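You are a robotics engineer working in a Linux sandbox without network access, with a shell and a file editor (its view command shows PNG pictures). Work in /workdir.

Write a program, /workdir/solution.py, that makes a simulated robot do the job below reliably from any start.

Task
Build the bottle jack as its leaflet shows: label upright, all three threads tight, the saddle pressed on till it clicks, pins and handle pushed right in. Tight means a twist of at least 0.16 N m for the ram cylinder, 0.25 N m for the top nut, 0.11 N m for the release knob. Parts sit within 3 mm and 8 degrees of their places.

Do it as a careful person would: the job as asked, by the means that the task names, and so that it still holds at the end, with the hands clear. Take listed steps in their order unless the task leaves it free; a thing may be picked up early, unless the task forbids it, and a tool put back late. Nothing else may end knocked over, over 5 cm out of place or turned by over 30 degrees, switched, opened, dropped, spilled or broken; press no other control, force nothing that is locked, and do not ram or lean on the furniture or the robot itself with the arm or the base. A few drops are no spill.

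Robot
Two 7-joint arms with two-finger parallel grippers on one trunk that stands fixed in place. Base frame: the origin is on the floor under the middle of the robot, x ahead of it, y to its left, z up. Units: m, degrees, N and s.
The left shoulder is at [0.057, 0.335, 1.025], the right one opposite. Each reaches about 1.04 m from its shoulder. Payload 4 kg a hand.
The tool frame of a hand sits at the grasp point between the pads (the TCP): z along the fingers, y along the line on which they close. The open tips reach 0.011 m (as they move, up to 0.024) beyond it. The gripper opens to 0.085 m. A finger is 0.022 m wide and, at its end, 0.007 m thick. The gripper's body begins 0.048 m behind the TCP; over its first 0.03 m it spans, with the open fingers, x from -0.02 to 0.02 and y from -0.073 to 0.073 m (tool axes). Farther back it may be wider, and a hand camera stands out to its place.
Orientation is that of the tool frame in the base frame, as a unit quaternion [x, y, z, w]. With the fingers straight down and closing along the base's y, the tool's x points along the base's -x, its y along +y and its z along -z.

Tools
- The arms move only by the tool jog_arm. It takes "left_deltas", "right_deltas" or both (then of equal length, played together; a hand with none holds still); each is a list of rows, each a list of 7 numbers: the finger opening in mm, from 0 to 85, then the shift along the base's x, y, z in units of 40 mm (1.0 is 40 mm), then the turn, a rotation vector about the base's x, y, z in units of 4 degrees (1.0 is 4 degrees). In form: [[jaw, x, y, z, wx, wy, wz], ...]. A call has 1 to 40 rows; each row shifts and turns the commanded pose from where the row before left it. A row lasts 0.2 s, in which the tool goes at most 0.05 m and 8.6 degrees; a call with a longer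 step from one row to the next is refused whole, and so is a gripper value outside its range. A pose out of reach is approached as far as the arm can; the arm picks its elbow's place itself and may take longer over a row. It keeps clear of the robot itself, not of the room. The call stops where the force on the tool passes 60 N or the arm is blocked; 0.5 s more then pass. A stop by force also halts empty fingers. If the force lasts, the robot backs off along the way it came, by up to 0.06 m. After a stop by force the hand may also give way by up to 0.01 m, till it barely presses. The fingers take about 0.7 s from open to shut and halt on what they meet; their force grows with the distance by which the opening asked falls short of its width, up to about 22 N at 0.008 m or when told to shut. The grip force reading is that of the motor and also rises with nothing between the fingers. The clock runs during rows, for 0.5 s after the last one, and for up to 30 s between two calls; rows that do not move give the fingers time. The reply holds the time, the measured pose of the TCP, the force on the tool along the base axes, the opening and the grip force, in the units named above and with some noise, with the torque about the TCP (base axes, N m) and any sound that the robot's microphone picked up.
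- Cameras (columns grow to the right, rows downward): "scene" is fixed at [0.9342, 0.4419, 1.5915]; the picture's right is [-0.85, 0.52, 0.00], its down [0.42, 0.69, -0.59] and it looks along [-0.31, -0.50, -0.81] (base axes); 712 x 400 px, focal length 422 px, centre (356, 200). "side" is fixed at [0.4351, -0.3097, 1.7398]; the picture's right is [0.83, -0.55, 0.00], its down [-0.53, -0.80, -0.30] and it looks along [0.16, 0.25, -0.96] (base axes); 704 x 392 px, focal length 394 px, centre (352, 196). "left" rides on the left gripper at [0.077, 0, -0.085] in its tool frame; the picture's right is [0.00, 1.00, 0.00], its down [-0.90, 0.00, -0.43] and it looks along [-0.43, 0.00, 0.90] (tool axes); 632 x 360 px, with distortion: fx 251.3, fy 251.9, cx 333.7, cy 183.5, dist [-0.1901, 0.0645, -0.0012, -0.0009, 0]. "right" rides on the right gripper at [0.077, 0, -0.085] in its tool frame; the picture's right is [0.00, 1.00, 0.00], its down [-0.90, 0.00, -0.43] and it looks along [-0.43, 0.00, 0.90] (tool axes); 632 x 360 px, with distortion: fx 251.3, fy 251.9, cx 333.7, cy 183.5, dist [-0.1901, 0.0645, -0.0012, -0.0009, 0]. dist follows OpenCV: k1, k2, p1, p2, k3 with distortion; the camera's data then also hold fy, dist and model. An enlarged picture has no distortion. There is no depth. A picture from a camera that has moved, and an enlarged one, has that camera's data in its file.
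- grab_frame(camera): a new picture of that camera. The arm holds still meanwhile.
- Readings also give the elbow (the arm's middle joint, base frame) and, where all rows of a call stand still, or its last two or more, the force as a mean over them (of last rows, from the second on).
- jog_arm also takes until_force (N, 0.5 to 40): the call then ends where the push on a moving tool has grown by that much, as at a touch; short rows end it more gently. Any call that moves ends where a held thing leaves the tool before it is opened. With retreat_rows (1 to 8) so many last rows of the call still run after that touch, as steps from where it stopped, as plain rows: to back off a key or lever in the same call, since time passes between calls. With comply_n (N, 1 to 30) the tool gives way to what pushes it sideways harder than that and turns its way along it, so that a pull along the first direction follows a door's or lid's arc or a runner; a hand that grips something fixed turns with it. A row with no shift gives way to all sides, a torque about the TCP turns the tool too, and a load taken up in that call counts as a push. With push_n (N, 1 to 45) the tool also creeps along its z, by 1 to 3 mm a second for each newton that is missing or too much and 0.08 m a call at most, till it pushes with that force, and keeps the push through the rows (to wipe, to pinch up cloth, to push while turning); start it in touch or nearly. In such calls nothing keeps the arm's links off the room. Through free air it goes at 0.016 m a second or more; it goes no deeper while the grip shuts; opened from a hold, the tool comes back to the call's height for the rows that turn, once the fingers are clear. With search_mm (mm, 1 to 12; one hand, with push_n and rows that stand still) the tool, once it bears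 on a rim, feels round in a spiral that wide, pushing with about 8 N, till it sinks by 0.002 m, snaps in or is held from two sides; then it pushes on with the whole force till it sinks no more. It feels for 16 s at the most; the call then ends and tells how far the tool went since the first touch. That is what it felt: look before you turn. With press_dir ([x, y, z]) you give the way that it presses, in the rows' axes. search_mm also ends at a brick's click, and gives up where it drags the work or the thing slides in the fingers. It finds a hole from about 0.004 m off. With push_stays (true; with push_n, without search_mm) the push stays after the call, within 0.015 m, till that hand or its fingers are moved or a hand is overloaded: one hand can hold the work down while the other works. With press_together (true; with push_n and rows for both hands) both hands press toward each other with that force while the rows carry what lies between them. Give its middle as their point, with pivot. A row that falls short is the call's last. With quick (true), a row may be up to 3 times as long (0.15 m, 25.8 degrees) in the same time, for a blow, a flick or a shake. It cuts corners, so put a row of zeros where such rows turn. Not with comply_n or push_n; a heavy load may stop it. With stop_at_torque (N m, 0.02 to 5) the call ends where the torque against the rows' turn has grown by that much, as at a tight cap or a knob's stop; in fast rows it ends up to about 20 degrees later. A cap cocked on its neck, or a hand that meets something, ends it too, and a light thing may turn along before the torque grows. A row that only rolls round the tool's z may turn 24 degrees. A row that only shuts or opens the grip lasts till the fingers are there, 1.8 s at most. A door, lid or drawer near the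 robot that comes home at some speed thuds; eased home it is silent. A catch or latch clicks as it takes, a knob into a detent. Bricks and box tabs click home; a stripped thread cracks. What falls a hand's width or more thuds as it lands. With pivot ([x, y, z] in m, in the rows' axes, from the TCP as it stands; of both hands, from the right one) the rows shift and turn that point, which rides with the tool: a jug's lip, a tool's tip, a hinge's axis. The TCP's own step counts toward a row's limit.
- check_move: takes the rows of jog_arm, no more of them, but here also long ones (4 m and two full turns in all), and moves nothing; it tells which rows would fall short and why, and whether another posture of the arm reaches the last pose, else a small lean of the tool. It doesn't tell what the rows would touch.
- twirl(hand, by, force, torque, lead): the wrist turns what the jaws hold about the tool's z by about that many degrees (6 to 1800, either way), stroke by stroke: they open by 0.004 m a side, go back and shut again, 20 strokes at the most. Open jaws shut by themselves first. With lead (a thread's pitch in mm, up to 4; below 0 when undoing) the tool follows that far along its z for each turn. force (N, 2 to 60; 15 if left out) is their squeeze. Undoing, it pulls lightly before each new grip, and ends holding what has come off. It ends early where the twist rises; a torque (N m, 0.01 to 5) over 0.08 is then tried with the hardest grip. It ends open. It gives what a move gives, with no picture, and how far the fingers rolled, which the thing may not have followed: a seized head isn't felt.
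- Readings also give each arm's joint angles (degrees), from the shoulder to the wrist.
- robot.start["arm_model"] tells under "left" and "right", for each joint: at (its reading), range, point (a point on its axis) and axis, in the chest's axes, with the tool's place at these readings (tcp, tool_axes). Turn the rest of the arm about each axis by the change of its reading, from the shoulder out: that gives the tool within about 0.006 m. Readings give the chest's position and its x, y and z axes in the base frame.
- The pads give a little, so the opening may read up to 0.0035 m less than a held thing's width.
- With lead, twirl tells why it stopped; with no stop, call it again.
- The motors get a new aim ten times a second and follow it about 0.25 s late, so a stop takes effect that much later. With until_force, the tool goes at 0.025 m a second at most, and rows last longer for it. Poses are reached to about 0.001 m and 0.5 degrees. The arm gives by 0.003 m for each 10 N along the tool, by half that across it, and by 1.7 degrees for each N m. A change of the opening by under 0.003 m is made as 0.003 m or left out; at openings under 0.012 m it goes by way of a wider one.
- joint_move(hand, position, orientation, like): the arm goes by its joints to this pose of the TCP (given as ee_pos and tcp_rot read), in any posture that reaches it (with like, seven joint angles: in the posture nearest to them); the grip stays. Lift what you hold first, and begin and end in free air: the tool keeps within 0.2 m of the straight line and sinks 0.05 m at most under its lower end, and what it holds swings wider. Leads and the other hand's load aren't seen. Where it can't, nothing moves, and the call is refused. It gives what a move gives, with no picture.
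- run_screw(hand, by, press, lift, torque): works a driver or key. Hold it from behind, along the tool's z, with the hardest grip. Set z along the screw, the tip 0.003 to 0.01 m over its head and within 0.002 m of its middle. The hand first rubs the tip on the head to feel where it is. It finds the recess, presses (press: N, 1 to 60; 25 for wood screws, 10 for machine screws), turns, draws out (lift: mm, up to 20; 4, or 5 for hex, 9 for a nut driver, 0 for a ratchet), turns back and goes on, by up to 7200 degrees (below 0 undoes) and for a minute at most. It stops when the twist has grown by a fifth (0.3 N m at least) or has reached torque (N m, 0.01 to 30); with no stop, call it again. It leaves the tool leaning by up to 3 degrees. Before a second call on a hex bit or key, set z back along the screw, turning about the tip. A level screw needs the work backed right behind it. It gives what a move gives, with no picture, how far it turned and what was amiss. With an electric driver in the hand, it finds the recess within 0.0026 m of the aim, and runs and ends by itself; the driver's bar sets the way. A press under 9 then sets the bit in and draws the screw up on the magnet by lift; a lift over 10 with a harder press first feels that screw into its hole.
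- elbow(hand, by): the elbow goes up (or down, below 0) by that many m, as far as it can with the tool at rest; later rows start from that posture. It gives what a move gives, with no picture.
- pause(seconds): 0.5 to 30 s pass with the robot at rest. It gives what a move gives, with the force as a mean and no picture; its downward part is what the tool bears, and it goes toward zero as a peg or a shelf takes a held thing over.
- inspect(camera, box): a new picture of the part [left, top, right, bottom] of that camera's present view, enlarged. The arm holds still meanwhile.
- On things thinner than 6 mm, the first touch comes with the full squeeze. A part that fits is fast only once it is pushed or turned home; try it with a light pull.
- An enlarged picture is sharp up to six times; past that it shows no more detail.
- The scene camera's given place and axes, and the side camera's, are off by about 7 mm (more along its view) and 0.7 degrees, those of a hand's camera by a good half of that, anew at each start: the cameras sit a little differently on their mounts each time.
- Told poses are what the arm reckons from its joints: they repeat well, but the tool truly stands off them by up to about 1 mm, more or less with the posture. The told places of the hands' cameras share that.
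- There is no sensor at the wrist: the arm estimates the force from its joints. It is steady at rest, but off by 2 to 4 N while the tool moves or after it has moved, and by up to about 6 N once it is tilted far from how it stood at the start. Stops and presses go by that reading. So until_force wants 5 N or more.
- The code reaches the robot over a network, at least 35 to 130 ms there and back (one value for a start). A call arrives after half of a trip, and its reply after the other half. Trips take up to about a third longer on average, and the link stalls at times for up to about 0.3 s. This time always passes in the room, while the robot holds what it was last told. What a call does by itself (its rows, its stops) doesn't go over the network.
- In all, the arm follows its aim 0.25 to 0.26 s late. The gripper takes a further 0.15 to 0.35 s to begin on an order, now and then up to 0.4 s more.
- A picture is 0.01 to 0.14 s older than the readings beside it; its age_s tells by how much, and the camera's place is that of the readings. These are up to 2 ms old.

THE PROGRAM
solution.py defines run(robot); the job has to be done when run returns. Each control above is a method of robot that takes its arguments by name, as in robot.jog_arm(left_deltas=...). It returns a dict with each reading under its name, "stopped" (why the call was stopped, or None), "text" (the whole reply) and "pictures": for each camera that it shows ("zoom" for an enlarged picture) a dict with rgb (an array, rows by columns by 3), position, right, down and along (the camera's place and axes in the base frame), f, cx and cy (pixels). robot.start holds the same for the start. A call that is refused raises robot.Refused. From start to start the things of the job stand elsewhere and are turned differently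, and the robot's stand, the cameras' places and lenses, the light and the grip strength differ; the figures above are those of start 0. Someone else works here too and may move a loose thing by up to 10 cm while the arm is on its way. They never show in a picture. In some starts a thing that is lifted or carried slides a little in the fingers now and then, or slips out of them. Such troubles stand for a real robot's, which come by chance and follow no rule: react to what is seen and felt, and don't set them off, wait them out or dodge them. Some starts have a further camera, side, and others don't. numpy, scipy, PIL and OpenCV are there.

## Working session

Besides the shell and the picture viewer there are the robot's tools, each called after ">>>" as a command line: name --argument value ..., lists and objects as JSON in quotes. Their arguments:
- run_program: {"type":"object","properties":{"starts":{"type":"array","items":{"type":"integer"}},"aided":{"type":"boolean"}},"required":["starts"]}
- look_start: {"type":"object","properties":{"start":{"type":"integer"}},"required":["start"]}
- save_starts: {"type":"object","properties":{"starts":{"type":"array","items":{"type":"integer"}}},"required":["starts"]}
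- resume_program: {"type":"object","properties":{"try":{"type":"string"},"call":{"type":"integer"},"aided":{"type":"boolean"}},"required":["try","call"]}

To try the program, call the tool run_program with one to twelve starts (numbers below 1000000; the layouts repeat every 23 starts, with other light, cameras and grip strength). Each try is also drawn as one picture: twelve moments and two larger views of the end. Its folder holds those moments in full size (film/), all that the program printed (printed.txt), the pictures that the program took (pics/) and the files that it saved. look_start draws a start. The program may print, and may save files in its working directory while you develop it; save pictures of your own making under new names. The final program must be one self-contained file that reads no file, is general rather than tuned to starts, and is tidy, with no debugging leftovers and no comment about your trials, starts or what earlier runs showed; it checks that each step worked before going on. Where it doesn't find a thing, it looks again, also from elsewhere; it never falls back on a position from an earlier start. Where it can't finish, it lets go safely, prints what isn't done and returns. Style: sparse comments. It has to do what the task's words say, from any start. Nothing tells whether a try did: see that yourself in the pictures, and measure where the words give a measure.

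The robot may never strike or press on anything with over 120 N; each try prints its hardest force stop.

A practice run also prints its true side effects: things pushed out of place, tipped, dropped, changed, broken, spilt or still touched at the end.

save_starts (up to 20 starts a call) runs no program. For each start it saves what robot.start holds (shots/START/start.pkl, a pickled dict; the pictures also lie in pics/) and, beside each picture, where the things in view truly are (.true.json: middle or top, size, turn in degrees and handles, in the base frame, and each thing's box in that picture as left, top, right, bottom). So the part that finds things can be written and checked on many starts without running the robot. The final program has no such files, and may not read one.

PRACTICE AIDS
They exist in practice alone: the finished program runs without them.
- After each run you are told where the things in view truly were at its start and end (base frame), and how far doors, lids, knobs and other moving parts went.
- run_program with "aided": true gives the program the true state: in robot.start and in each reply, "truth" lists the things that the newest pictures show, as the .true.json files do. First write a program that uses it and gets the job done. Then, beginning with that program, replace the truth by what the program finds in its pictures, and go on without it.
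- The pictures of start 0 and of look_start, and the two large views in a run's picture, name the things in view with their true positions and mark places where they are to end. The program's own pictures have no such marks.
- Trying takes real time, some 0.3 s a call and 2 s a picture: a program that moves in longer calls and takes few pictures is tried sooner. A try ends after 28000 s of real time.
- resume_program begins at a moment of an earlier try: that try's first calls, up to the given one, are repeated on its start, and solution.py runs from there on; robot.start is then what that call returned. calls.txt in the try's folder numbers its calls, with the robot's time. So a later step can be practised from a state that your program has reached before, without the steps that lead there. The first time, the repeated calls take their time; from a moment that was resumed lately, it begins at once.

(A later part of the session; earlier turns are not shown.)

>>> run_program --starts '[0,1,3,8,11,14,20]' --aided true

```text
start 0: the program ran to its end; ended at 1685 s after 769 calls; force stops 0; side effects: none; picture: runs/057_start0/film.png
truly, at the start (base frame, m): tank o-ring middle [0.633, 0.124, 0.769], turned -89.0 degrees; oil tank middle [0.703, 0.334, 0.79], turned 72.0 degrees; jack ram middle [0.731, 0.223, 0.82], turned -89.0 degrees; wiper ring middle [0.643, 0.219, 0.769], turned -89.0 degrees; pump plunger middle [0.639, -0.215, 0.786], turned -71.0 degrees; pump lever middle [0.58, -0.02, 0.753], turned 108.0 degrees; clevis pin middle [0.525, -0.258, 0.775], turned -71.0 degrees; clevis pin middle [0.544, -0.313, 0.775], turned -71.0 degrees; jack handle middle [0.645, -0.351, 0.778], turned 19.0 degrees; ram cylinder middle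 [0.503, 0.049, 0.756], turned -70.0 degrees; top nut middle [0.725, 0.131, 0.771], turned -89.0 degrees; jack saddle middle [0.696, -0.196, 0.758], turned -71.0 degrees; release knob middle [0.859, -0.004, 0.753], turned -24.0 degrees; o-ring carton middle [0.559, 0.426, 0.75], turned -4.0 degrees; jack parts board middle [0.724, 0.171, 0.755], turned -89.0 degrees; paste tin middle [0.659, 0.426, 0.749], turned -90.0 degrees
truly, at the end (base frame, m): tank o-ring middle [0.677, -0.027, 0.761], turned 153.0 degrees; oil tank middle [0.677, -0.027, 0.813], turned -85.0 degrees; jack ram middle [0.677, -0.027, 0.83], turned -113.0 degrees; wiper ring middle [0.677, -0.027, 0.887], turned -131.0 degrees; pump plunger middle [0.639, -0.215, 0.786], turned -71.0 degrees; pump lever middle [0.58, -0.02, 0.753], turned 108.0 degrees; clevis pin middle [0.525, -0.258, 0.775], turned -71.0 degrees; clevis pin middle [0.544, -0.313, 0.775], turned -71.0 degrees; jack handle middle [0.645, -0.351, 0.778], turned 19.0 degrees; ram cylinder middle [0.677, -0.027, 0.815], turned 170.0 degrees; top nut middle [0.677, -0.027, 0.876], turned 141.0 degrees; jack saddle middle [0.677, -0.027, 0.906], turned -26.0 degrees; release knob middle [0.638, -0.075, 0.771], turned -97.0 degrees; jack base middle [0.67, -0.062, 0.788], turned -84.0 degrees; jack parts board middle [0.725, 0.171, 0.755], turned -89.0 degrees; jack parts board middle [0.624, -0.29, 0.759], turned -71.0 degrees
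truly, parts that move: seal kit box left front ear turns from 90 (shut) to 0 (open) degrees: -0 at the start, -0 to -0 on the way, -0 at the end; seal kit box inner wall turns from 90 (shut) to 0 (open) degrees: -0 at the start, -0 to -0 on the way, -0 at the end
213 O-ring: the O-ring is not on the jack
489 saddle: the saddle did not click
559 saddle: the saddle did not click
622 saddle: the saddle did not click
699 saddle: the saddle did not click
769 saddle: the saddle did not click
done 7 calls 769 clock 1685 real 1771

start 1: the program ran to its end; ended at 2200 s after 1099 calls; force stops 0; side effects: none; picture: runs/057_start1/film.png
truly, at the start (base frame, m): tank o-ring middle [0.482, 0.096, 0.769], turned -90.0 degrees; oil tank middle [0.69, -0.12, 0.79], turned -2.0 degrees; jack ram middle [0.582, 0.193, 0.82], turned -90.0 degrees; wiper ring middle [0.494, 0.191, 0.769], turned -90.0 degrees; pump plunger middle [0.629, -0.276, 0.786], turned -83.0 degrees; pump lever middle [0.416, -0.133, 0.753], turned 113.0 degrees; clevis pin middle [0.509, -0.296, 0.775], turned -83.0 degrees; clevis pin middle [0.516, -0.353, 0.775], turned -83.0 degrees; jack handle middle [0.608, -0.411, 0.778], turned 7.0 degrees; ram cylinder middle [0.672, -0.017, 0.756], turned -56.0 degrees; top nut middle [0.558, 0.287, 0.753], turned 10.0 degrees; jack saddle middle [0.688, -0.269, 0.758], turned -83.0 degrees; release knob middle [0.672, -0.192, 0.753], turned -62.0 degrees; jack parts board middle [0.574, 0.141, 0.755], turned -90.0 degrees; jack parts board middle [0.6, -0.347, 0.759], turned -83.0 degrees; o-ring carton middle [0.459, 0.376, 0.75], turned -4.0 degrees
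truly, at the end (base frame, m): tank o-ring middle [0.6, -0.056, 0.761], turned 163.0 degrees; oil tank middle [0.6, -0.056, 0.813], turned -92.0 degrees; jack ram middle [0.599, -0.056, 0.83], turned -107.0 degrees; wiper ring middle [0.599, -0.056, 0.887], turned -136.0 degrees; pump plunger middle [0.599, -0.141, 0.796], turned -90.0 degrees; pump lever middle [0.599, -0.145, 0.826], turned -89.0 degrees; clevis pin middle [0.599, -0.11, 0.826], turned -90.0 degrees; clevis pin middle [0.6, -0.141, 0.824], turned -89.0 degrees; jack handle middle [0.6, -0.25, 0.819], turned -89.0 degrees; ram cylinder middle [0.599, -0.056, 0.815], turned -75.0 degrees; top nut middle [0.599, -0.056, 0.876], turned 67.0 degrees; jack saddle middle [0.599, -0.056, 0.905], turned 105.0 degrees; release knob middle [0.556, -0.1, 0.771], turned 29.0 degrees; seal kit box left front ear middle [0.437, 0.537, 0.741], turned to -0.0 degrees (shut 90.0, open 0.0); o-ring carton middle [0.459, 0.376, 0.75], turned -4.0 degrees; seal kit box left side middle [0.437, 0.644, 0.741], turned to 0.0 degrees (shut 90.0, open 0.0)
truly, parts that move: seal kit box left front ear turns from 90 (shut) to 0 (open) degrees: -0 at the start, -0 to -0 on the way, -0 at the end; seal kit box left side turns from 90 (shut) to 0 (open) degrees: 0 at the start, 0 to 0 on the way, 0 at the end; seal kit box inner wall turns from 90 (shut) to 0 (open) degrees: -0 at the start, -0 to -0 on the way, -0 at the end; seal kit box right front ear turns from 90 (shut) to 0 (open) degrees: -0 at the start, -0 to -0 on the way, -0 at the end; seal kit box right side turns from 90 (shut) to 0 (open) degrees: 0 at the start, 0 to 0 on the way, 0 at the end; seal kit box front wall turns from 90 (shut) to 0 (open) degrees: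 -0 at the start, -0 to -0 on the way, -0 at the end
200 O-ring: no hand can get at the O-ring
295 ram cylinder: joint_move was refused: it found no way there; nothing moved
492 oil tank: the oil tank does not go in
634 oil tank: the oil tank does not go in
734 oil tank: the oil tank is not on the jack
done 13 calls 1098 clock 2200 real 2347

start 3: the program ran to its end; ended at 909 s after 494 calls; force stops 0; side effects: bj cylinder is still touched; picture: runs/057_start3/film.png
truly, at the start (base frame, m): tank o-ring middle [0.512, 0.177, 0.769], turned -86.0 degrees; oil tank middle [0.625, 0.386, 0.79], turned -123.0 degrees; jack ram middle [0.605, 0.281, 0.82], turned -86.0 degrees; wiper ring middle [0.518, 0.273, 0.769], turned -86.0 degrees; pump plunger middle [0.615, -0.169, 0.786], turned -104.0 degrees; pump lever middle [0.705, 0.038, 0.753], turned -56.0 degrees; clevis pin middle [0.496, -0.143, 0.775], turned -104.0 degrees; clevis pin middle [0.482, -0.2, 0.775], turned -104.0 degrees; jack handle middle [0.547, -0.286, 0.778], turned -14.0 degrees; ram cylinder middle [0.437, 0.054, 0.756], turned -136.0 degrees; top nut middle [0.604, 0.188, 0.771], turned -86.0 degrees; jack saddle middle [0.71, -0.056, 0.75], turned 171.0 degrees; release knob middle [0.426, -0.056, 0.753], turned 135.0 degrees; jack parts board middle [0.563, -0.224, 0.759], turned -104.0 degrees; jack parts board middle [0.601, 0.228, 0.755], turned -86.0 degrees; paste tin middle [0.559, 0.476, 0.749], turned -90.0 degrees
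truly, at the end (base frame, m): tank o-ring middle [0.599, 0.044, 0.765], turned 162.0 degrees; oil tank middle [0.625, 0.386, 0.79], turned -123.0 degrees; jack ram middle [0.605, 0.281, 0.82], turned -86.0 degrees; wiper ring middle [0.518, 0.273, 0.769], turned -86.0 degrees; pump plunger middle [0.615, -0.169, 0.786], turned -104.0 degrees; pump lever middle [0.705, 0.038, 0.753], turned -56.0 degrees; clevis pin middle [0.496, -0.143, 0.775], turned -104.0 degrees; clevis pin middle [0.482, -0.2, 0.775], turned -104.0 degrees; jack handle middle [0.547, -0.286, 0.778], turned -14.0 degrees; ram cylinder middle [0.705, 0.17, 0.995], turned 156.0 degrees; top nut middle [0.604, 0.189, 0.771], turned -86.0 degrees; jack saddle middle [0.71, -0.056, 0.75], turned 171.0 degrees; release knob middle [0.556, 0.0, 0.771], turned -71.0 degrees; jack parts board middle [0.601, 0.229, 0.755], turned -86.0 degrees; jack base middle [0.589, 0.01, 0.788], turned -90.0 degrees; bottle jack leaflet middle [0.882, -0.102, 0.873], turned -94.0 degrees
truly, parts that move: seal kit box left front ear turns from 90 (shut) to 0 (open) degrees: -0 at the start, -0 to -0 on the way, -0 at the end
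233 O-ring: the O-ring does not go right in
312 ram cylinder: joint_move was refused: it found no way there; nothing moved
326 ram cylinder: there is no clear way for the right arm
373 ram cylinder: joint_move was refused: it found no way there; nothing moved
433 ram cylinder: joint_move was refused: it found no way there; nothing moved
490 ram cylinder: joint_move was refused: it found no way there; nothing moved
done 2 calls 490 clock 908 real 835

start 8: the program ran to its end; ended at 634 s after 648 calls; force stops 0; side effects: none; picture: runs/057_start8/film.png
truly, at the start (base frame, m): tank o-ring middle [0.465, 0.191, 0.769], turned -96.0 degrees; oil tank middle [0.696, -0.006, 0.79], turned -179.0 degrees; jack ram middle [0.575, 0.276, 0.82], turned -96.0 degrees; wiper ring middle [0.487, 0.284, 0.769], turned -96.0 degrees; pump plunger middle [0.6, -0.177, 0.786], turned -88.0 degrees; pump lever middle [0.407, -0.05, 0.753], turned -65.0 degrees; clevis pin middle [0.479, -0.185, 0.775], turned -88.0 degrees; clevis pin middle [0.481, -0.243, 0.775], turned -88.0 degrees; jack handle middle [0.566, -0.309, 0.778], turned 2.0 degrees; ram cylinder middle [0.647, 0.382, 0.756], turned -12.0 degrees; top nut middle [0.557, 0.185, 0.771], turned -96.0 degrees; jack saddle middle [0.623, -0.107, 0.75], turned -88.0 degrees; release knob middle [0.68, -0.077, 0.753], turned -46.0 degrees; jack parts board middle [0.564, -0.244, 0.759], turned -88.0 degrees; jack base middle [0.589, 0.01, 0.788], turned -90.0 degrees; paste tin middle [0.559, 0.476, 0.749], turned -90.0 degrees
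truly, at the end (base frame, m): tank o-ring middle [0.6, 0.043, 0.77], turned 150.0 degrees; oil tank middle [0.696, -0.006, 0.79], turned -179.0 degrees; jack ram middle [0.575, 0.276, 0.82], turned -97.0 degrees; wiper ring middle [0.488, 0.284, 0.769], turned -97.0 degrees; pump plunger middle [0.6, -0.177, 0.786], turned -88.0 degrees; pump lever middle [0.407, -0.05, 0.753], turned -65.0 degrees; clevis pin middle [0.479, -0.185, 0.775], turned -88.0 degrees; clevis pin middle [0.481, -0.243, 0.775], turned -88.0 degrees; jack handle middle [0.566, -0.309, 0.778], turned 2.0 degrees; ram cylinder middle [0.647, 0.382, 0.756], turned -12.0 degrees; top nut middle [0.557, 0.185, 0.771], turned -97.0 degrees; jack saddle middle [0.623, -0.107, 0.75], turned -88.0 degrees; release knob middle [0.556, 0.0, 0.771], turned -94.0 degrees; jack parts board middle [0.564, -0.244, 0.759], turned -88.0 degrees; jack base middle [0.589, 0.01, 0.788], turned -90.0 degrees; jack parts board middle [0.561, 0.225, 0.755], turned -97.0 degrees
truly, parts that move: seal kit box left front ear turns from 90 (shut) to 0 (open) degrees: -0 at the start, -0 to -0 on the way, -0 at the end
209 O-ring: the O-ring is not on the jack
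253 O-ring: there is no clear way for the right arm
352 O-ring: there is no clear way for the right arm
444 O-ring: there is no clear way for the right arm
545 O-ring: there is no clear way for the right arm
648 O-ring: there is no clear way for the right arm
done 1 calls 648 clock 634 real 715

start 11: the program ran to its end; ended at 1774 s after 812 calls; force stops 0; side effects: none; picture: runs/057_start11/film.png
truly, at the start (base frame, m): tank o-ring middle [0.487, 0.054, 0.769], turned -93.0 degrees; oil tank middle [0.657, 0.282, 0.79], turned -170.0 degrees; jack ram middle [0.592, 0.146, 0.82], turned -93.0 degrees; wiper ring middle [0.505, 0.148, 0.769], turned -93.0 degrees; pump plunger middle [0.611, -0.296, 0.786], turned -85.0 degrees; pump lever middle [0.553, -0.336, 0.771], turned -85.0 degrees; clevis pin middle [0.491, -0.311, 0.775], turned -85.0 degrees; clevis pin middle [0.496, -0.369, 0.775], turned -85.0 degrees; jack handle middle [0.586, -0.429, 0.778], turned 5.0 degrees; ram cylinder middle [0.762, -0.132, 0.756], turned 113.0 degrees; top nut middle [0.478, -0.072, 0.753], turned -84.0 degrees; jack saddle middle [0.671, -0.29, 0.758], turned -85.0 degrees; release knob middle [0.438, -0.184, 0.753], turned 152.0 degrees; jack parts board middle [0.582, 0.094, 0.755], turned -93.0 degrees; jack parts board middle [0.58, -0.365, 0.759], turned -85.0 degrees; jack base middle [0.639, -0.09, 0.788], turned -90.0 degrees
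truly, at the end (base frame, m): tank o-ring middle [0.649, -0.056, 0.761], turned 148.0 degrees; oil tank middle [0.65, -0.055, 0.813], turned -91.0 degrees; jack ram middle [0.65, -0.056, 0.83], turned -25.0 degrees; wiper ring middle [0.65, -0.056, 0.887], turned -177.0 degrees; pump plunger middle [0.611, -0.296, 0.786], turned -85.0 degrees; pump lever middle [0.553, -0.336, 0.771], turned -85.0 degrees; clevis pin middle [0.491, -0.311, 0.775], turned -85.0 degrees; clevis pin middle [0.496, -0.369, 0.775], turned -85.0 degrees; jack handle middle [0.586, -0.429, 0.778], turned 5.0 degrees; ram cylinder middle [0.649, -0.056, 0.815], turned 76.0 degrees; top nut middle [0.649, -0.056, 0.876], turned 14.0 degrees; jack saddle middle [0.649, -0.056, 0.906], turned -136.0 degrees; release knob middle [0.606, -0.1, 0.771], turned 162.0 degrees; jack base middle [0.639, -0.09, 0.788], turned -90.0 degrees; jack parts board middle [0.582, 0.095, 0.755], turned -93.0 degrees; bottle jack leaflet middle [0.945, -0.151, 0.873], turned -83.0 degrees
truly, parts that move: seal kit box left front ear turns from 90 (shut) to 0 (open) degrees: -0 at the start, -0 to -0 on the way, -0 at the end; seal kit box inner wall turns from 90 (shut) to 0 (open) degrees: -0 at the start, -0 to -0 on the way, -0 at the end
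458 saddle: the saddle did not click
530 saddle: the saddle did not click
599 saddle: the saddle did not click
669 saddle: the saddle did not click
741 saddle: the saddle did not click
812 saddle: the saddle did not click
done 7 calls 812 clock 1774 real 1926

start 14: the program ran to its end; ended at 1832 s after 891 calls; force stops 0; side effects: none; picture: runs/057_start14/film.png
truly, at the start (base frame, m): tank o-ring middle [0.53, 0.159, 0.769], turned -90.0 degrees; oil tank middle [0.697, 0.04, 0.79], turned -44.0 degrees; jack ram middle [0.63, 0.255, 0.82], turned -90.0 degrees; wiper ring middle [0.542, 0.254, 0.769], turned -90.0 degrees; pump plunger middle [0.575, -0.228, 0.786], turned -92.0 degrees; pump lever middle [0.395, 0.041, 0.753], turned 146.0 degrees; clevis pin middle [0.453, -0.227, 0.775], turned -92.0 degrees; clevis pin middle [0.451, -0.285, 0.775], turned -92.0 degrees; jack handle middle [0.532, -0.357, 0.778], turned -2.0 degrees; ram cylinder middle [0.706, -0.113, 0.756], turned -48.0 degrees; top nut middle [0.47, -0.123, 0.753], turned -128.0 degrees; jack saddle middle [0.635, -0.23, 0.758], turned -92.0 degrees; release knob middle [0.62, -0.142, 0.753], turned 12.0 degrees; jack parts board middle [0.622, 0.203, 0.755], turned -90.0 degrees; jack parts board middle [0.534, -0.292, 0.759], turned -92.0 degrees; jack base middle [0.589, -0.04, 0.788], turned -90.0 degrees
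truly, at the end (base frame, m): tank o-ring middle [0.599, -0.006, 0.761], turned 164.0 degrees; oil tank middle [0.599, -0.007, 0.813], turned -94.0 degrees; jack ram middle [0.599, -0.006, 0.83], turned 21.0 degrees; wiper ring middle [0.599, -0.006, 0.887], turned 166.0 degrees; pump plunger middle [0.599, -0.09, 0.796], turned -90.0 degrees; pump lever middle [0.6, -0.094, 0.826], turned -90.0 degrees; clevis pin middle [0.6, -0.06, 0.826], turned -90.0 degrees; clevis pin middle [0.6, -0.09, 0.824], turned -90.0 degrees; jack handle middle [0.599, -0.2, 0.819], turned -90.0 degrees; ram cylinder middle [0.599, -0.006, 0.815], turned 120.0 degrees; top nut middle [0.599, -0.006, 0.876], turned 133.0 degrees; jack saddle middle [0.599, -0.006, 0.905], turned 106.0 degrees; release knob middle [0.556, -0.05, 0.771], turned 150.0 degrees; o-ring carton middle [0.459, 0.426, 0.75], turned -4.0 degrees; seal kit box left front ear middle [0.437, 0.587, 0.741], turned to -0.0 degrees (shut 90.0, open 0.0); jack parts board middle [0.534, -0.292, 0.759], turned -92.0 degrees
truly, parts that move: seal kit box left front ear turns from 90 (shut) to 0 (open) degrees: -0 at the start, -0 to -0 on the way, -0 at the end; seal kit box inner wall turns from 90 (shut) to 0 (open) degrees: -0 at the start, -0 to -0 on the way, -0 at the end; seal kit box front wall turns from 90 (shut) to 0 (open) degrees: -0 at the start, -0 to -0 on the way, -0 at the end; seal kit box wall top turns from 90 (shut) to 0 (open) degrees: -0 at the start, -0 to -0 on the way, -0 at the end
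357 oil tank: the label of the tank is not in sight
427 ram: the ram is no longer in the fingers
744 handle: the handle is no longer in the fingers
done 13 calls 891 clock 1832 real 1967

start 20: the program ran to its end; ended at 1382 s after 659 calls; force stops 0; side effects: none; picture: runs/057_start20/film.png
truly, at the start (base frame, m): tank o-ring middle [0.523, 0.206, 0.769], turned -103.0 degrees; oil tank middle [0.718, 0.25, 0.808], turned -103.0 degrees; jack ram middle [0.643, 0.278, 0.82], turned -103.0 degrees; wiper ring middle [0.556, 0.296, 0.769], turned -103.0 degrees; pump plunger middle [0.705, -0.239, 0.786], turned -92.0 degrees; pump lever middle [0.642, -0.271, 0.771], turned -92.0 degrees; clevis pin middle [0.584, -0.238, 0.775], turned -92.0 degrees; clevis pin middle [0.581, -0.296, 0.775], turned -92.0 degrees; jack handle middle [0.662, -0.368, 0.778], turned -2.0 degrees; ram cylinder middle [0.54, 0.002, 0.756], turned -61.0 degrees; top nut middle [0.463, 0.05, 0.753], turned -38.0 degrees; jack saddle middle [0.779, -0.098, 0.75], turned 96.0 degrees; release knob middle [0.605, -0.091, 0.753], turned -94.0 degrees; jack parts board middle [0.623, 0.229, 0.755], turned -103.0 degrees; o-ring carton middle [0.559, 0.426, 0.75], turned -4.0 degrees; paste tin middle [0.659, 0.426, 0.749], turned -90.0 degrees
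truly, at the end (base frame, m): tank o-ring middle [0.675, -0.029, 0.761], turned 155.0 degrees; oil tank middle [0.675, -0.03, 0.813], turned -82.0 degrees; jack ram middle [0.675, -0.029, 0.83], turned -116.0 degrees; wiper ring middle [0.675, -0.029, 0.887], turned 141.0 degrees; pump plunger middle [0.682, -0.113, 0.796], turned -85.0 degrees; pump lever middle [0.683, -0.117, 0.826], turned -85.0 degrees; clevis pin middle [0.68, -0.083, 0.826], turned -85.0 degrees; clevis pin middle [0.682, -0.113, 0.824], turned -85.0 degrees; jack handle middle [0.692, -0.222, 0.819], turned -85.0 degrees; ram cylinder middle [0.675, -0.029, 0.815], turned 169.0 degrees; top nut middle [0.675, -0.029, 0.876], turned 13.0 degrees; jack saddle middle [0.675, -0.029, 0.905], turned 133.0 degrees; release knob middle [0.636, -0.076, 0.771], turned 165.0 degrees
truly, parts that move: seal kit box left front ear turns from 90 (shut) to 0 (open) degrees: -0 at the start, -0 to -0 on the way, -0 at the end; seal kit box inner wall turns from 90 (shut) to 0 (open) degrees: -0 at the start, -0 to -0 on the way, -0 at the end; seal kit box left side turns from 90 (shut) to 0 (open) degrees: 0 at the start, 0 to 0 on the way, 0 at the end; seal kit box front wall turns from 90 (shut) to 0 (open) degrees: -0 at the start, -0 to -0 on the way, -0 at the end
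97 release knob: the release knob is not where it was seen
done 13 calls 659 clock 1382 real 1536
```

```bash
cd /workdir; cat > tools/lg.sh <<'E'
awk -v a=$2 -v b=$3 '$1>=a && $1<=b' /workdir/runs/$1/log.txt | grep -v "identify\|twirl${5:+\|$5}" | sed 's/; the commanded pose[^[]*/ /; s/jog_arm stopped in//; s/  */ /g' | cut -c1-${4:-150}
E
sh tools/lg.sh 057_start11 405 460 150 " base"; sh tools/lg.sh 057_start0 438 490 150 " base"; grep -h -A12 "INSTALL saddle" runs/057_start{1,14,20}/log.txt >/dev/null; for s in 1 14 20; do awk '/INSTALL saddle/{f=1} /INSTALL plunger/{f=0} f' runs/057_start$s/log.txt | grep "heard\|press\|let go\|height" | sed 's/; the commanded pose[^[]*/ /; s/  */ /g' | cut -c1-150; done
```

```text
 408 995 spot saddle s0.6/0.6x10 moved [ 1.2 -0.1 0. ] e[ 1.1 0.5 -0.3] y-85 t0
 410 999 squeeze [(0.0, 36.0, 39.4)] F [-0.4 -0.7 1.2] off [-0.3 0.3 0.3]
 424 1026 load saddle True s0.74/0.74x1 slid [ 0.3 -0. 0.1] [ 0. -0.4 -0. ] e[ 0.3 0.6 -0.7] y-136 t0
 426 1026 place s0.78/0.78x1 [-0.5 0.3 -0. ] [0. 0. 0.]
 427 1031 let go at [0. 0.5 1.3] F [-0.6 0.7 0.1]
 429 1034 finish
 431 1034 height saddle 1.6 s0.79/0.79x3 e[0.1 0.8 0.7] y-136 t0
 445 1072 jog_arm ['heard: snap'] [[-1.2, 0.4, -1.9]]
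 446 1074 press saddle (20, 12) 1.3
 452 1086 press saddle (30, 12) 1.7
 458 1098 press saddle (40, 12) 1.7
 458 1098 !! saddle: the saddle did not click
 442 1076 spot saddle s0.66/0.66x1 moved [-1.8 1.1 0. ] e[-0.6 0.8 0.1] y-71 t0
 444 1081 squeeze [(0.0, 35.9, 21.8)] F [-0.8 -0.7 0.9] off [ 0.3 0.3 -0.1]
 453 1091 load saddle True s0.73/0.73x1 slid [-0.1 -0.1 0. ] [ 0. -0.6 -0. ] e[-0.6 0.8 -0.2] y-24 t1
 455 1091 place s0.75/0.75x1 [ 1.3 0.1 -0. ] [0. 0. 0.]
 456 1096 let go at [0.5 0. 1.2] F [-1.3 -0.5 -0.2]
 458 1099 finish
 460 1099 height saddle 0.8 s0.76/0.78x3 e[-0.4 0.1 0. ] y-25 t0
 477 1140 press saddle (20, 12) 0.8
 483 1152 press saddle (30, 12) 0.8
 489 1164 press saddle (40, 12) 0.9
 489 1164 !! saddle: the saddle did not click
 934 1933 let go at [ 0.5 -0.3 1.6] F [ 0.6 0.1 -0.3]
 938 1936 height saddle 1.0 s0.69/0.71x3 e[ 0.1 -0.5 -0. ] y105 t0
 943 1948 jog_arm ['heard: snap'] [[-3.8, -2.4, 17.2]]
 945 1952 press saddle (20, 12) 0.4
 947 1952 height saddle -1.2 s0.7/0.7x1 e[-0.2 -0.6 -1. ] y105 t0
 576 1347 let go at [0.8 0.4 1.3] F [ 0.3 -0.1 0.8]
 580 1350 height saddle 2.5 s0.76/0.78x3 e[ 0.3 -0.7 1.5] y106 t0
 588 1371 jog_arm ['heard: snap'] [[-1.4, -0.6, 17.9]]
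 590 1374 press saddle (20, 12) 0.3
 592 1374 height saddle -0.1 s0.74/0.74x1 e[ 0. -0.4 0.1] y106 t0
 464 1097 let go at [-0.2 -0.6 2.7] F [-1.8 5.6 -1.7]
 468 1101 height saddle 2.0 s0.82/0.82x3 e[-0.5 -0.3 1. ] y133 t0
 474 1114 jog_arm ['heard: snap'] [[-5.9, -0.4, 12.1]]
 476 1117 press saddle (20, 12) 0.2
 478 1117 height saddle 0.5 s0.82/0.82x1 e[-0.8 -0.5 0.4] y133 t0
```

```bash
cd /workdir && wc -l src/*.py && cat src/60_job.py
```

```text
   329 src/00_head.py
    70 src/10_hand.py
    38 src/15_shapes.py
   216 src/20_vision.py
   246 src/30_arm.py
   173 src/40_parts.py
   245 src/45_bench.py
   177 src/50_plan.py
   429 src/60_job.py
   149 src/90_dev.py
  2072 total


# ---------------------------------------------------------------- the job

LOOKOUTS = [(0.50, 0.22, 1.17), (0.60, 0.15, 1.06), (0.44, 0.30, 1.10), (0.56, 0.30, 1.13)]
NUDGES = [(0, 0), (1, 0), (-1, 0), (0, 0), (0, 1), (0, -1), (2, 0), (-2, 0), (0, 2), (0, -2)]
Thread = namedtuple("Thread", "lead torque grips stroke")
THREADS = {"release knob": Thread(1.25, 0.19, (twists(25, 15), (28, 208)), 75),
           "ram cylinder": Thread(1.5, 0.28, (twists(31.8, 92), ROUND), 0),
           "top nut": Thread(1.5, 0.38, (twists(44, 13.5), range(0, 360, 60)), 0)}
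PUSHED = ("post pin", "plunger pin", "handle")


class Job:
    def __init__(self, robot):
        self.arms = [Arm(robot, name) for name in ("left", "right")]
        self.arms[0].partner, self.arms[1].partner = self.arms[::-1]
        self.bench, self.surveys = Bench(), 0

    # ---- getting about

    def swing(self, arm, postures, T):
        *vias, q = find_route(arm, postures, self.bench.obstacles() + arm.partner.bulk(arm.partner.q))
        for via in vias:
            arm.swing(via)
        arm.swing(q, T)

    def park(self, arm):
        if np.abs(arm.q - arm.home).max() > 3:
            self.swing(arm, [arm.home], arm.park)

    def travel(self, arm, postures, T):
        self.park(arm.partner)
        self.swing(arm, postures, T)

    def approach(self, stance):
        arm, opening = stance.arm, stance.hold.width + stance.hold.gap
        if opening < arm.opening - 3:
            arm.grip(opening)
        self.travel(arm, stance.postures[:, 0], stance.tool @ mm(z=-BACK))
        if abs(opening - arm.opening) > 3:
            arm.grip(opening)

    def close_in(self, arm, tool):
        arm.engaged = True
        legs = [(tool @ mm(z=-BACK + 10), 10), (tool @ mm(z=-7), 5), (tool, 2)]
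        if not arm.glide(legs, 9) and apart(arm.T, tool)[0] > 2.5 * MM:
            raise Trouble(f"the {arm.name} hand met something on its way in")

    def let_go(self, arm):
        part, arm.load = arm.load, None
        part.T = arm.T @ arm.held
        arm.grip(arm.hold.width + arm.hold.gap * 0.7)
        self.withdraw(arm)

    def withdraw(self, arm):
        arm.glide([(arm.aim @ mm(z=-8), 3), (arm.aim @ mm(z=-BACK), 10)], None)
        arm.engaged = False

    def survey(self, due):
        """Looks over the table, from one place after another, till the base and the part that is due are found."""
        for _ in LOOKOUTS:
            x, y, z = LOOKOUTS[self.surveys % len(LOOKOUTS)]
            self.surveys += 1
            for arm in sorted(self.arms, key=lambda arm: arm.side * arm.T[1, 3]):
                T = upright((x, y * arm.side, z), X)
                postures, strain = arm.linkage.postures([T])
                self.swing(arm, postures[strain.argmin()], T)
                arm.grip(85)
            self.bench.survey(self.arms, due)
            if self.bench.base.T is not None and due.T is not None:
                return
        raise Stuck(f"the {due.name if self.bench.base.T is not None else 'base'} is nowhere to be seen")

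    # ---- carrying

    def starts(self, part):
        poses = [part.T] + [part.reversed()] * part.either_end
        solids, level = self.bench.obstacles(part), self.bench.level(part.centre)
        out = Z * 28 * MM
        if part.fitted:
            place = self.bench.base.T @ part.goal
            out = place[:3, 2] * (part.clear + HOVER) * MM - (part.centre - apply(place, part.shape.centre))
        leans = [turn(Y, a, part.middle) for a in ((0, 12, -12) if part.shape is LEVER else (0,))]
        return [Site(part, T, out, level, solids, lean=lean) for T in poses for lean in leans]

    def goals(self, part):
        place, solids = self.bench.base.T @ part.goal, self.bench.obstacles(part)
        return [Site(part, place @ mm(z=short), place[:3, 2] * (part.clear + HOVER - short) * MM, TABLE, solids, 1.5 * k,
                     pos(place @ mm(z=part.clear))) for k, short in enumerate(part.shorts)]

    def stops(self, part, grips=None):
        solids, sites = self.bench.obstacles(part), []
        for (x, y), (k, (rest, span)) in product(self.bench.free_spots(part), enumerate(part.rests)):
            for yaw in range(0, span or (360 if len(part.spins) == 1 else 1), 30):
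                T = shift(x, y, TABLE) @ turn(Z, yaw) @ rest
                if clearance(apply(T, part.shape.hull[::4]), solids, 0.02).min() > 0.015:
                    sites.append(Site(part, T, Z * 25 * MM, TABLE - part.soft * 8 * MM, solids, 3 + 2 * bool(k), grips=grips))
        return sites

    def plan(self, part):
        starts, goals = self.starts(part), self.goals(part)
        move = first_move(starts, [], goals, self.arms)
        if not move or move.total > 7:
            move = first_move(starts, self.stops(part), goals, self.arms) or move
        if not move:
            raise Trouble(f"there is no way to take the {part.name} to its place")
        return move

    def take(self, part, site, stance):
        """Picks the part up, unless a close look shows that the plan has to be made anew."""
        arm, hold = stance.arm, stance.hold
        self.approach(stance)
        part.T = site.T @ inv(site.lean)
        self.bench.spot(arm, part)
        tool = part.T @ site.lean @ inv(site.T) @ stance.tool
        distance, turned = apart(tool, stance.tool)
        if distance > 7 * MM or turned > 7:
            return False
        try:
            self.close_in(arm, tool @ hold.dip)
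            self.squeeze(arm, part, hold)
        except Trouble:
            part.grips.shun(hold)
            raise
        arm.held = shift(pos(inv(arm.T) @ tool) * (1, 0, 1)) @ inv(stance.tool) @ site.T
        arm.load, arm.hold = part, hold
        part.T, part.fitted = None, False
        arm.glide([(shift(unit(site.out) * 5 * MM) @ tool, 1.5), (shift(site.out) @ tool, 6)], None)
        arm.engaged = False
        return True

    def squeeze(self, arm, part, hold):
        arm.grip(0)
        if abs(arm.opening - hold.width) > 2.5:
            if arm.opening < 2 and not part.soft:
                part.misses.append(part.centre)
            arm.grip(hold.width + hold.gap)
            raise Trouble(f"the fingers did not close on the {part.name}")

    def present_grips(self, arm):
        hold = arm.hold._replace(T=inv(arm.held), spot=apply(inv(arm.held), Z * 0.017))
        return Grips([hold], arm.load.spins)

    def set_down(self, arm, site, stance):
        part, wanted = arm.load, stance.tool @ arm.held
        self.travel(arm, stance.postures[:, -1], stance.look)
        self.bench.spot_load(arm, arm.shoot_load(Z * 15 * MM))
        wanted = shift(apply(site.T - wanted, part.shape.centre)) @ wanted
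        tool = wanted @ inv(arm.held)
        arm.engaged = True
        arm.glide([(mm(z=15) @ tool, 6), (mm(z=5) @ tool, 3), (mm(z=-0.5) @ tool, 1.2)], 7)
        self.let_go(arm)
        part.T = wanted

    def set_aside(self, arm):
        """Puts the held part on a free spot of the table."""
        sites = sorted(self.stops(arm.load, self.present_grips(arm)), key=lambda site: site.toll + site.estimate(arm).min())
        for site in sites:
            stance = site.best([arm])
            if stance.cost < np.inf:
                return self.set_down(arm, site, stance)
        raise Trouble(f"there is no room to put the {arm.load.name} down")

    def insert(self, arm, site, stance):
        """Leads the held part into its place, with small shifts where it catches, and lets go of it."""
        part, bench = arm.load, self.bench
        place = bench.base.T @ part.goal
        short = (inv(place) @ site.T)[2, 3] / MM
        spin = turn(Z, yaw_of(inv(place) @ stance.tool @ arm.held))
        unsure = turn(Z, 0 if part.shape is LEVER else yaw_of(inv(place) @ stance.tool @ MOUNT @ turn(Y, -90)))
        bias = -unit(apply(spin @ inv(arm.held), Z * 0.02)[:2]) * part.bias
        depth = 0 if part.shape is CYLINDER else short
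        self.travel(arm, stance.postures[:, -1], stance.look)
        for nudge in NUDGES:
            if not bench.spot_load(arm, arm.shoot_load(place[:3, 2] * 15 * MM)):
                return self.set_aside(arm)
            place = bench.spot_place(arm) @ mm(*(unsure[:2, :2] @ nudge * part.play + bias))

            def tool(height):
                return place @ mm(z=height) @ spin @ inv(arm.held)
            if gaps(hand_points(round(arm.opening), False), tool(short)[None], bench.obstacles(), MM)[0] < -2.5 * MM:
                return self.set_aside(arm)
            heights = [(part.clear + HOVER - 3, 8), (part.entry + 3, 5), (part.entry - 5, 1.2), (depth + 5, 4), (depth, 1.2)]
            arm.engaged = True
            arm.glide([(tool(max(height, depth)), step) for height, step in heights], 7)
            left = (inv(place) @ arm.T @ arm.held)[2, 3] / MM
            wrong_end = part.shape is CYLINDER and left < short / 2
            inside = not wrong_end and left < short + np.clip((part.entry - short) / 2, 2.5, 4)
            if not inside and not wrong_end and left < part.entry - 1:
                inside = not arm.move(tool(left + 4), 1, 7)
            if inside:
                self.let_go(arm)
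                part.T, part.fitted = place @ mm(z=min(left, part.drop)) @ spin, True
                return
            arm.glide([(tool(min(left + 5, part.clear)), 2), (tool(part.clear + HOVER), 6), (stance.look, 8)], None)
            arm.engaged = False
            if wrong_end:
                arm.held, part.either_end = arm.held @ turn(Y, 180, CYLINDER.centre), False
                return self.set_aside(arm)
        raise Trouble(f"the {part.name} does not go in")

    def bring(self, part):
        for _ in range(8):
            if part.T is None:
                self.survey(part)
            if part.fitted:
                return
            self.carry(part, self.plan(part))
        raise Trouble(f"the {part.name} did not get to its place")

    def carry(self, part, move):
        if self.take(part, move.start, move.pick):
            put = self.set_down if move.end.target is None else self.insert
            put(move.pick.arm, move.end, move.place)

    # ---- working on a part that is in

    def stand_at(self, part, T, grips, sweep=0):
        """Takes a hand to the jack, ready to work on the part at T, and gives the arm and the tool's pose there."""
        before = self.bench.base.T
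        stance = Site(part, T, np.zeros(3), TABLE, self.bench.obstacles(part), grips=grips, sweep=sweep).best(self.arms)
        if stance.cost == np.inf:
            raise Trouble(f"no hand can get at the {part.name}")
        self.approach(stance)
        self.bench.spot_base(stance.arm)
        return stance.arm, self.bench.base.T @ inv(before) @ stance.tool

    def measure(self, part, arm, around):
        self.bench.spot_base(arm)
        height = self.bench.height(part, arm, around)
        return self.miss(part) if height is None else height

    def miss(self, part):
        part.T, part.fitted = None, False
        raise Trouble(f"the {part.name} is not on the jack")

    def screw(self, part):
        thread, place = THREADS[part.name], self.bench.base.T @ part.goal
        spin = yaw_of(inv(place) @ part.T) if part.shape is NUT else 0
        arm, tool = self.stand_at(part, place @ mm(z=part.drop) @ turn(Z, spin), Grips(*thread.grips), thread.stroke)
        before = self.measure(part, arm, (0, part.drop, part.drop + 4))
        self.close_in(arm, tool)
        rolled, tight = 0, 0
        while tight < 2:
            if rolled > 2400:
                raise Trouble(f"the {part.name} does not get tight")
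            if thread.stroke and rolled:
                arm.grip(thread.grips[0][0].width + 10)
                arm.move(shift(z=max(arm.T[2, 3] - tool[2, 3], -part.drop * MM)) @ tool)
            arm.order("twirl", None, hand=arm.name, by=thread.stroke or 720, force=15, torque=thread.torque, lead=thread.lead)
            rolled += arm.rolled()
            tight = tight + 1 if "torque asked for" in arm.text else 0
            if "nothing" in arm.text:
                raise Trouble(f"the fingers missed the {part.name}")
        arm.grip(thread.grips[0][0].width + 10)
        self.withdraw(arm)
        arm.move(tool @ mm(z=-BACK))
        if self.measure(part, arm, (0, part.drop)) > max(2, before - part.drop / 2):
            raise Trouble(f"the {part.name} is not screwed down")

    def press(self, part, force, beyond):
        """Pushes the part down its axis with the fingertips; gives the arm, the height reached and what was heard."""
        top = part.shape.at[:, 2].max() / MM
        place = self.bench.base.T @ part.goal
        axis, above = place[:3, 2], max((inv(place) @ part.T)[2, 3] / MM, part.soft * part.shorts[0]) + 6
        if part.shape is O_RING:
            grips = Grips(pokes(top, (45, -45), F=mm(24)) + pokes(top, (45, -45), F=mm(24) @ turn(Z, 180)), (0, 20, -20))
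        elif part.shape is WIPER:
            grips = Grips(pokes(top, (0,), 28), (90, 270, 60, 120, 240, 300))
        else:
            grips = Grips(pokes(top, (45, 60, 75) if part.name in PUSHED else (0, 15, -15, 30)))
        line = part.T if part.shape is HANDLE else frame(pos(place), part.T[:3, 1], axis)
        arm, tool = self.stand_at(part, shift(axis * above * MM - axis * (axis @ (pos(line) - pos(place)))) @ line, grips)
        self.close_in(arm, tool)
        arm.glide([(shift(-axis * (above + beyond) * MM) @ tool, 1)], force)
        reached, heard = above + axis @ (pos(arm.T) - pos(tool)) / MM, arm.text
        arm.move(tool, 4)
        self.withdraw(arm)
        return arm, reached, heard

    def click(self, part):
        for force in (20, 30, 40):
            arm, _, heard = self.press(part, force, 12)
            if "snap" in heard or "click" in heard:
                return self.measure(part, arm, (0,))
        raise Trouble(f"the {part.name} did not click")

    def push_home(self, part):
        for _ in range(3):
            arm, reached, _ = self.press(part, 6, 2.5)
            height = self.measure(part, arm, (0, 4, 8))
            if height < 1.8 if part.name in PUSHED else height < 3.5 or reached < 1.5 + 2 * (part.shape is O_RING):
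                return
        raise Trouble(f"the {part.name} does not go right in")

    def turn_label(self, part):
        for _ in range(4):
            for arm in self.arms:
                self.park(arm)
            views = [arm.shoot(apply(part.T, TANK.hull)) for arm in self.arms]
            others = self.bench.solids(part)
            for view in views:
                seen = fit(TANK, part.T, [view], lying(part, part.T), others)
                view.T = shift(pos(part.T) - pos(seen.T)) @ view.T
            part.T, sure = label_pose(part.T, views, others)
            if part.T[2, 2] < 0:
                return self.carry(part, self.plan(part))
            off = yaw_of(inv(self.bench.base.T) @ part.T)
            if sure and abs(off) < 4:
                return
            by = np.clip(off, -100, 100)
            arm, tool = self.stand_at(part, part.T, Grips(twists(55.6, 86, 14)), int(by))
            self.close_in(arm, tool)
            arm.grip(0)
            arm.move(tool @ turn(Z, by))
            arm.grip(68)
            self.withdraw(arm)
            part.T = part.T @ turn(Z, -by)
        raise Trouble("the label of the tank is not in sight")

    def finish(self, part):
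        if part.name in THREADS:
            return self.screw(part)
        arm = min(self.arms, key=lambda arm: norm(pos(arm.T) - part.centre))
        self.bench.spot_base(arm)
        height = self.bench.height(part, arm, sorted({0, part.drop, *part.shorts, part.entry / 2}))
        if height is None and not part.soft:
            self.miss(part)
        if part.shape is SADDLE:
            self.click(part)
        elif height is None or height > 3.5 or part.name in PUSHED:
            self.push_home(part)
        if part.shape is TANK:
            self.turn_label(part)

    # ---- the whole

    def draw_base_in(self):
        """Slides the base a little nearer if no hand can stand upright over its middle."""
        bench, base = self.bench, self.bench.base

        def far(T):
            return min(norm((pos(T) - arm.linkage.shoulder)[:2]) for arm in self.arms) - 0.686
        if far(base.T) < 0:
            return
        others, hull = bench.obstacles(base), apply(base.T, BASE.hull[::2])
        ways = [way for way in np.array(list(product(range(-40, 1, 4), range(-40, 41, 4), [0]))) * MM
                if norm(way) < 0.042 and far(shift(way) @ base.T) < -2 * MM]
        way = max(ways, key=lambda way: clearance(np.r_[hull + way, hull + way / 2], others, 0.012).min() - norm(way) / 8)
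        holds = pinches(66, 12, mm(z=24), bites=(3, 5), sides=(0,), tilts=range(-30, 31, 15))
        handle = Part("base", BASE, [], None, EYE, 0, middle=(0, 0, 24))
        stance = Site(handle, base.T, np.zeros(3), TABLE, bench.obstacles(), grips=Grips(holds)).best(self.arms)
        if stance.cost == np.inf:
            raise Trouble("no hand can get at the base")
        arm, before = stance.arm, base.T
        self.approach(stance)
        bench.spot_base(arm)
        tool = base.T @ inv(before) @ stance.tool
        self.close_in(arm, tool)
        arm.grip(0)
        arm.move(shift(way + unit(way) * 2 * MM) @ tool, 3)
        arm.grip(78)
        bench.put(base, shift(way) @ base.T)
        self.withdraw(arm)
        bench.spot_base(arm)

    def recover(self):
        """Frees the hands: puts down what they hold and backs them out of the work."""
        for arm in self.arms:
            if arm.load:
                if arm.engaged:
                    arm.move(mm(z=25) @ arm.aim, 4, 15)
                self.set_aside(arm)
            elif arm.engaged:
                if arm.jaw == 0 and arm.opening > 2:
                    arm.grip(arm.opening + 9)
                self.withdraw(arm)

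    def install(self, part):
        for attempt in range(8):
            try:
                self.recover()
                if attempt or part.T is None:
                    self.survey(part)
                if not any(other.fitted for other in self.bench.parts):
                    self.draw_base_in()
                self.bring(part)
                return self.finish(part)
            except Trouble as trouble:
                print(f"{part.name}: {trouble}")
        raise Stuck(f"the {part.name} could not be fitted")

    def prepare(self):
        for arm in self.arms:
            for height in (1120, 1160, 1200):
                arm.move(mm(z=height - arm.T[2, 3] / MM) @ arm.aim, 30)
                if arm.calibrate():
                    break

    def leave(self):
        """Lets go of everything and takes the hands away."""
        with suppress(Trouble):
            self.recover()
        for arm in self.arms:
            with suppress(Trouble):
                if arm.load:
                    arm.move(shift(z=TABLE - arm.T[2, 3]) @ arm.aim, 5, 7)
                    self.let_go(arm)
        for arm in self.arms:
            try:
                self.park(arm)
            except Trouble:
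                arm.move(mm(z=100) @ arm.aim, 10, 15)

    def run(self):
        steps = list(self.bench.parts)
        try:
            self.prepare()
            while steps:
                self.install(steps[0])
                steps.pop(0)
        except (Stuck, Trouble) as reason:
            print(f"Stopped because {reason}. Not done:", ", ".join(part.name for part in steps))
        self.leave()


def run(robot):
    Job(robot).run()
```

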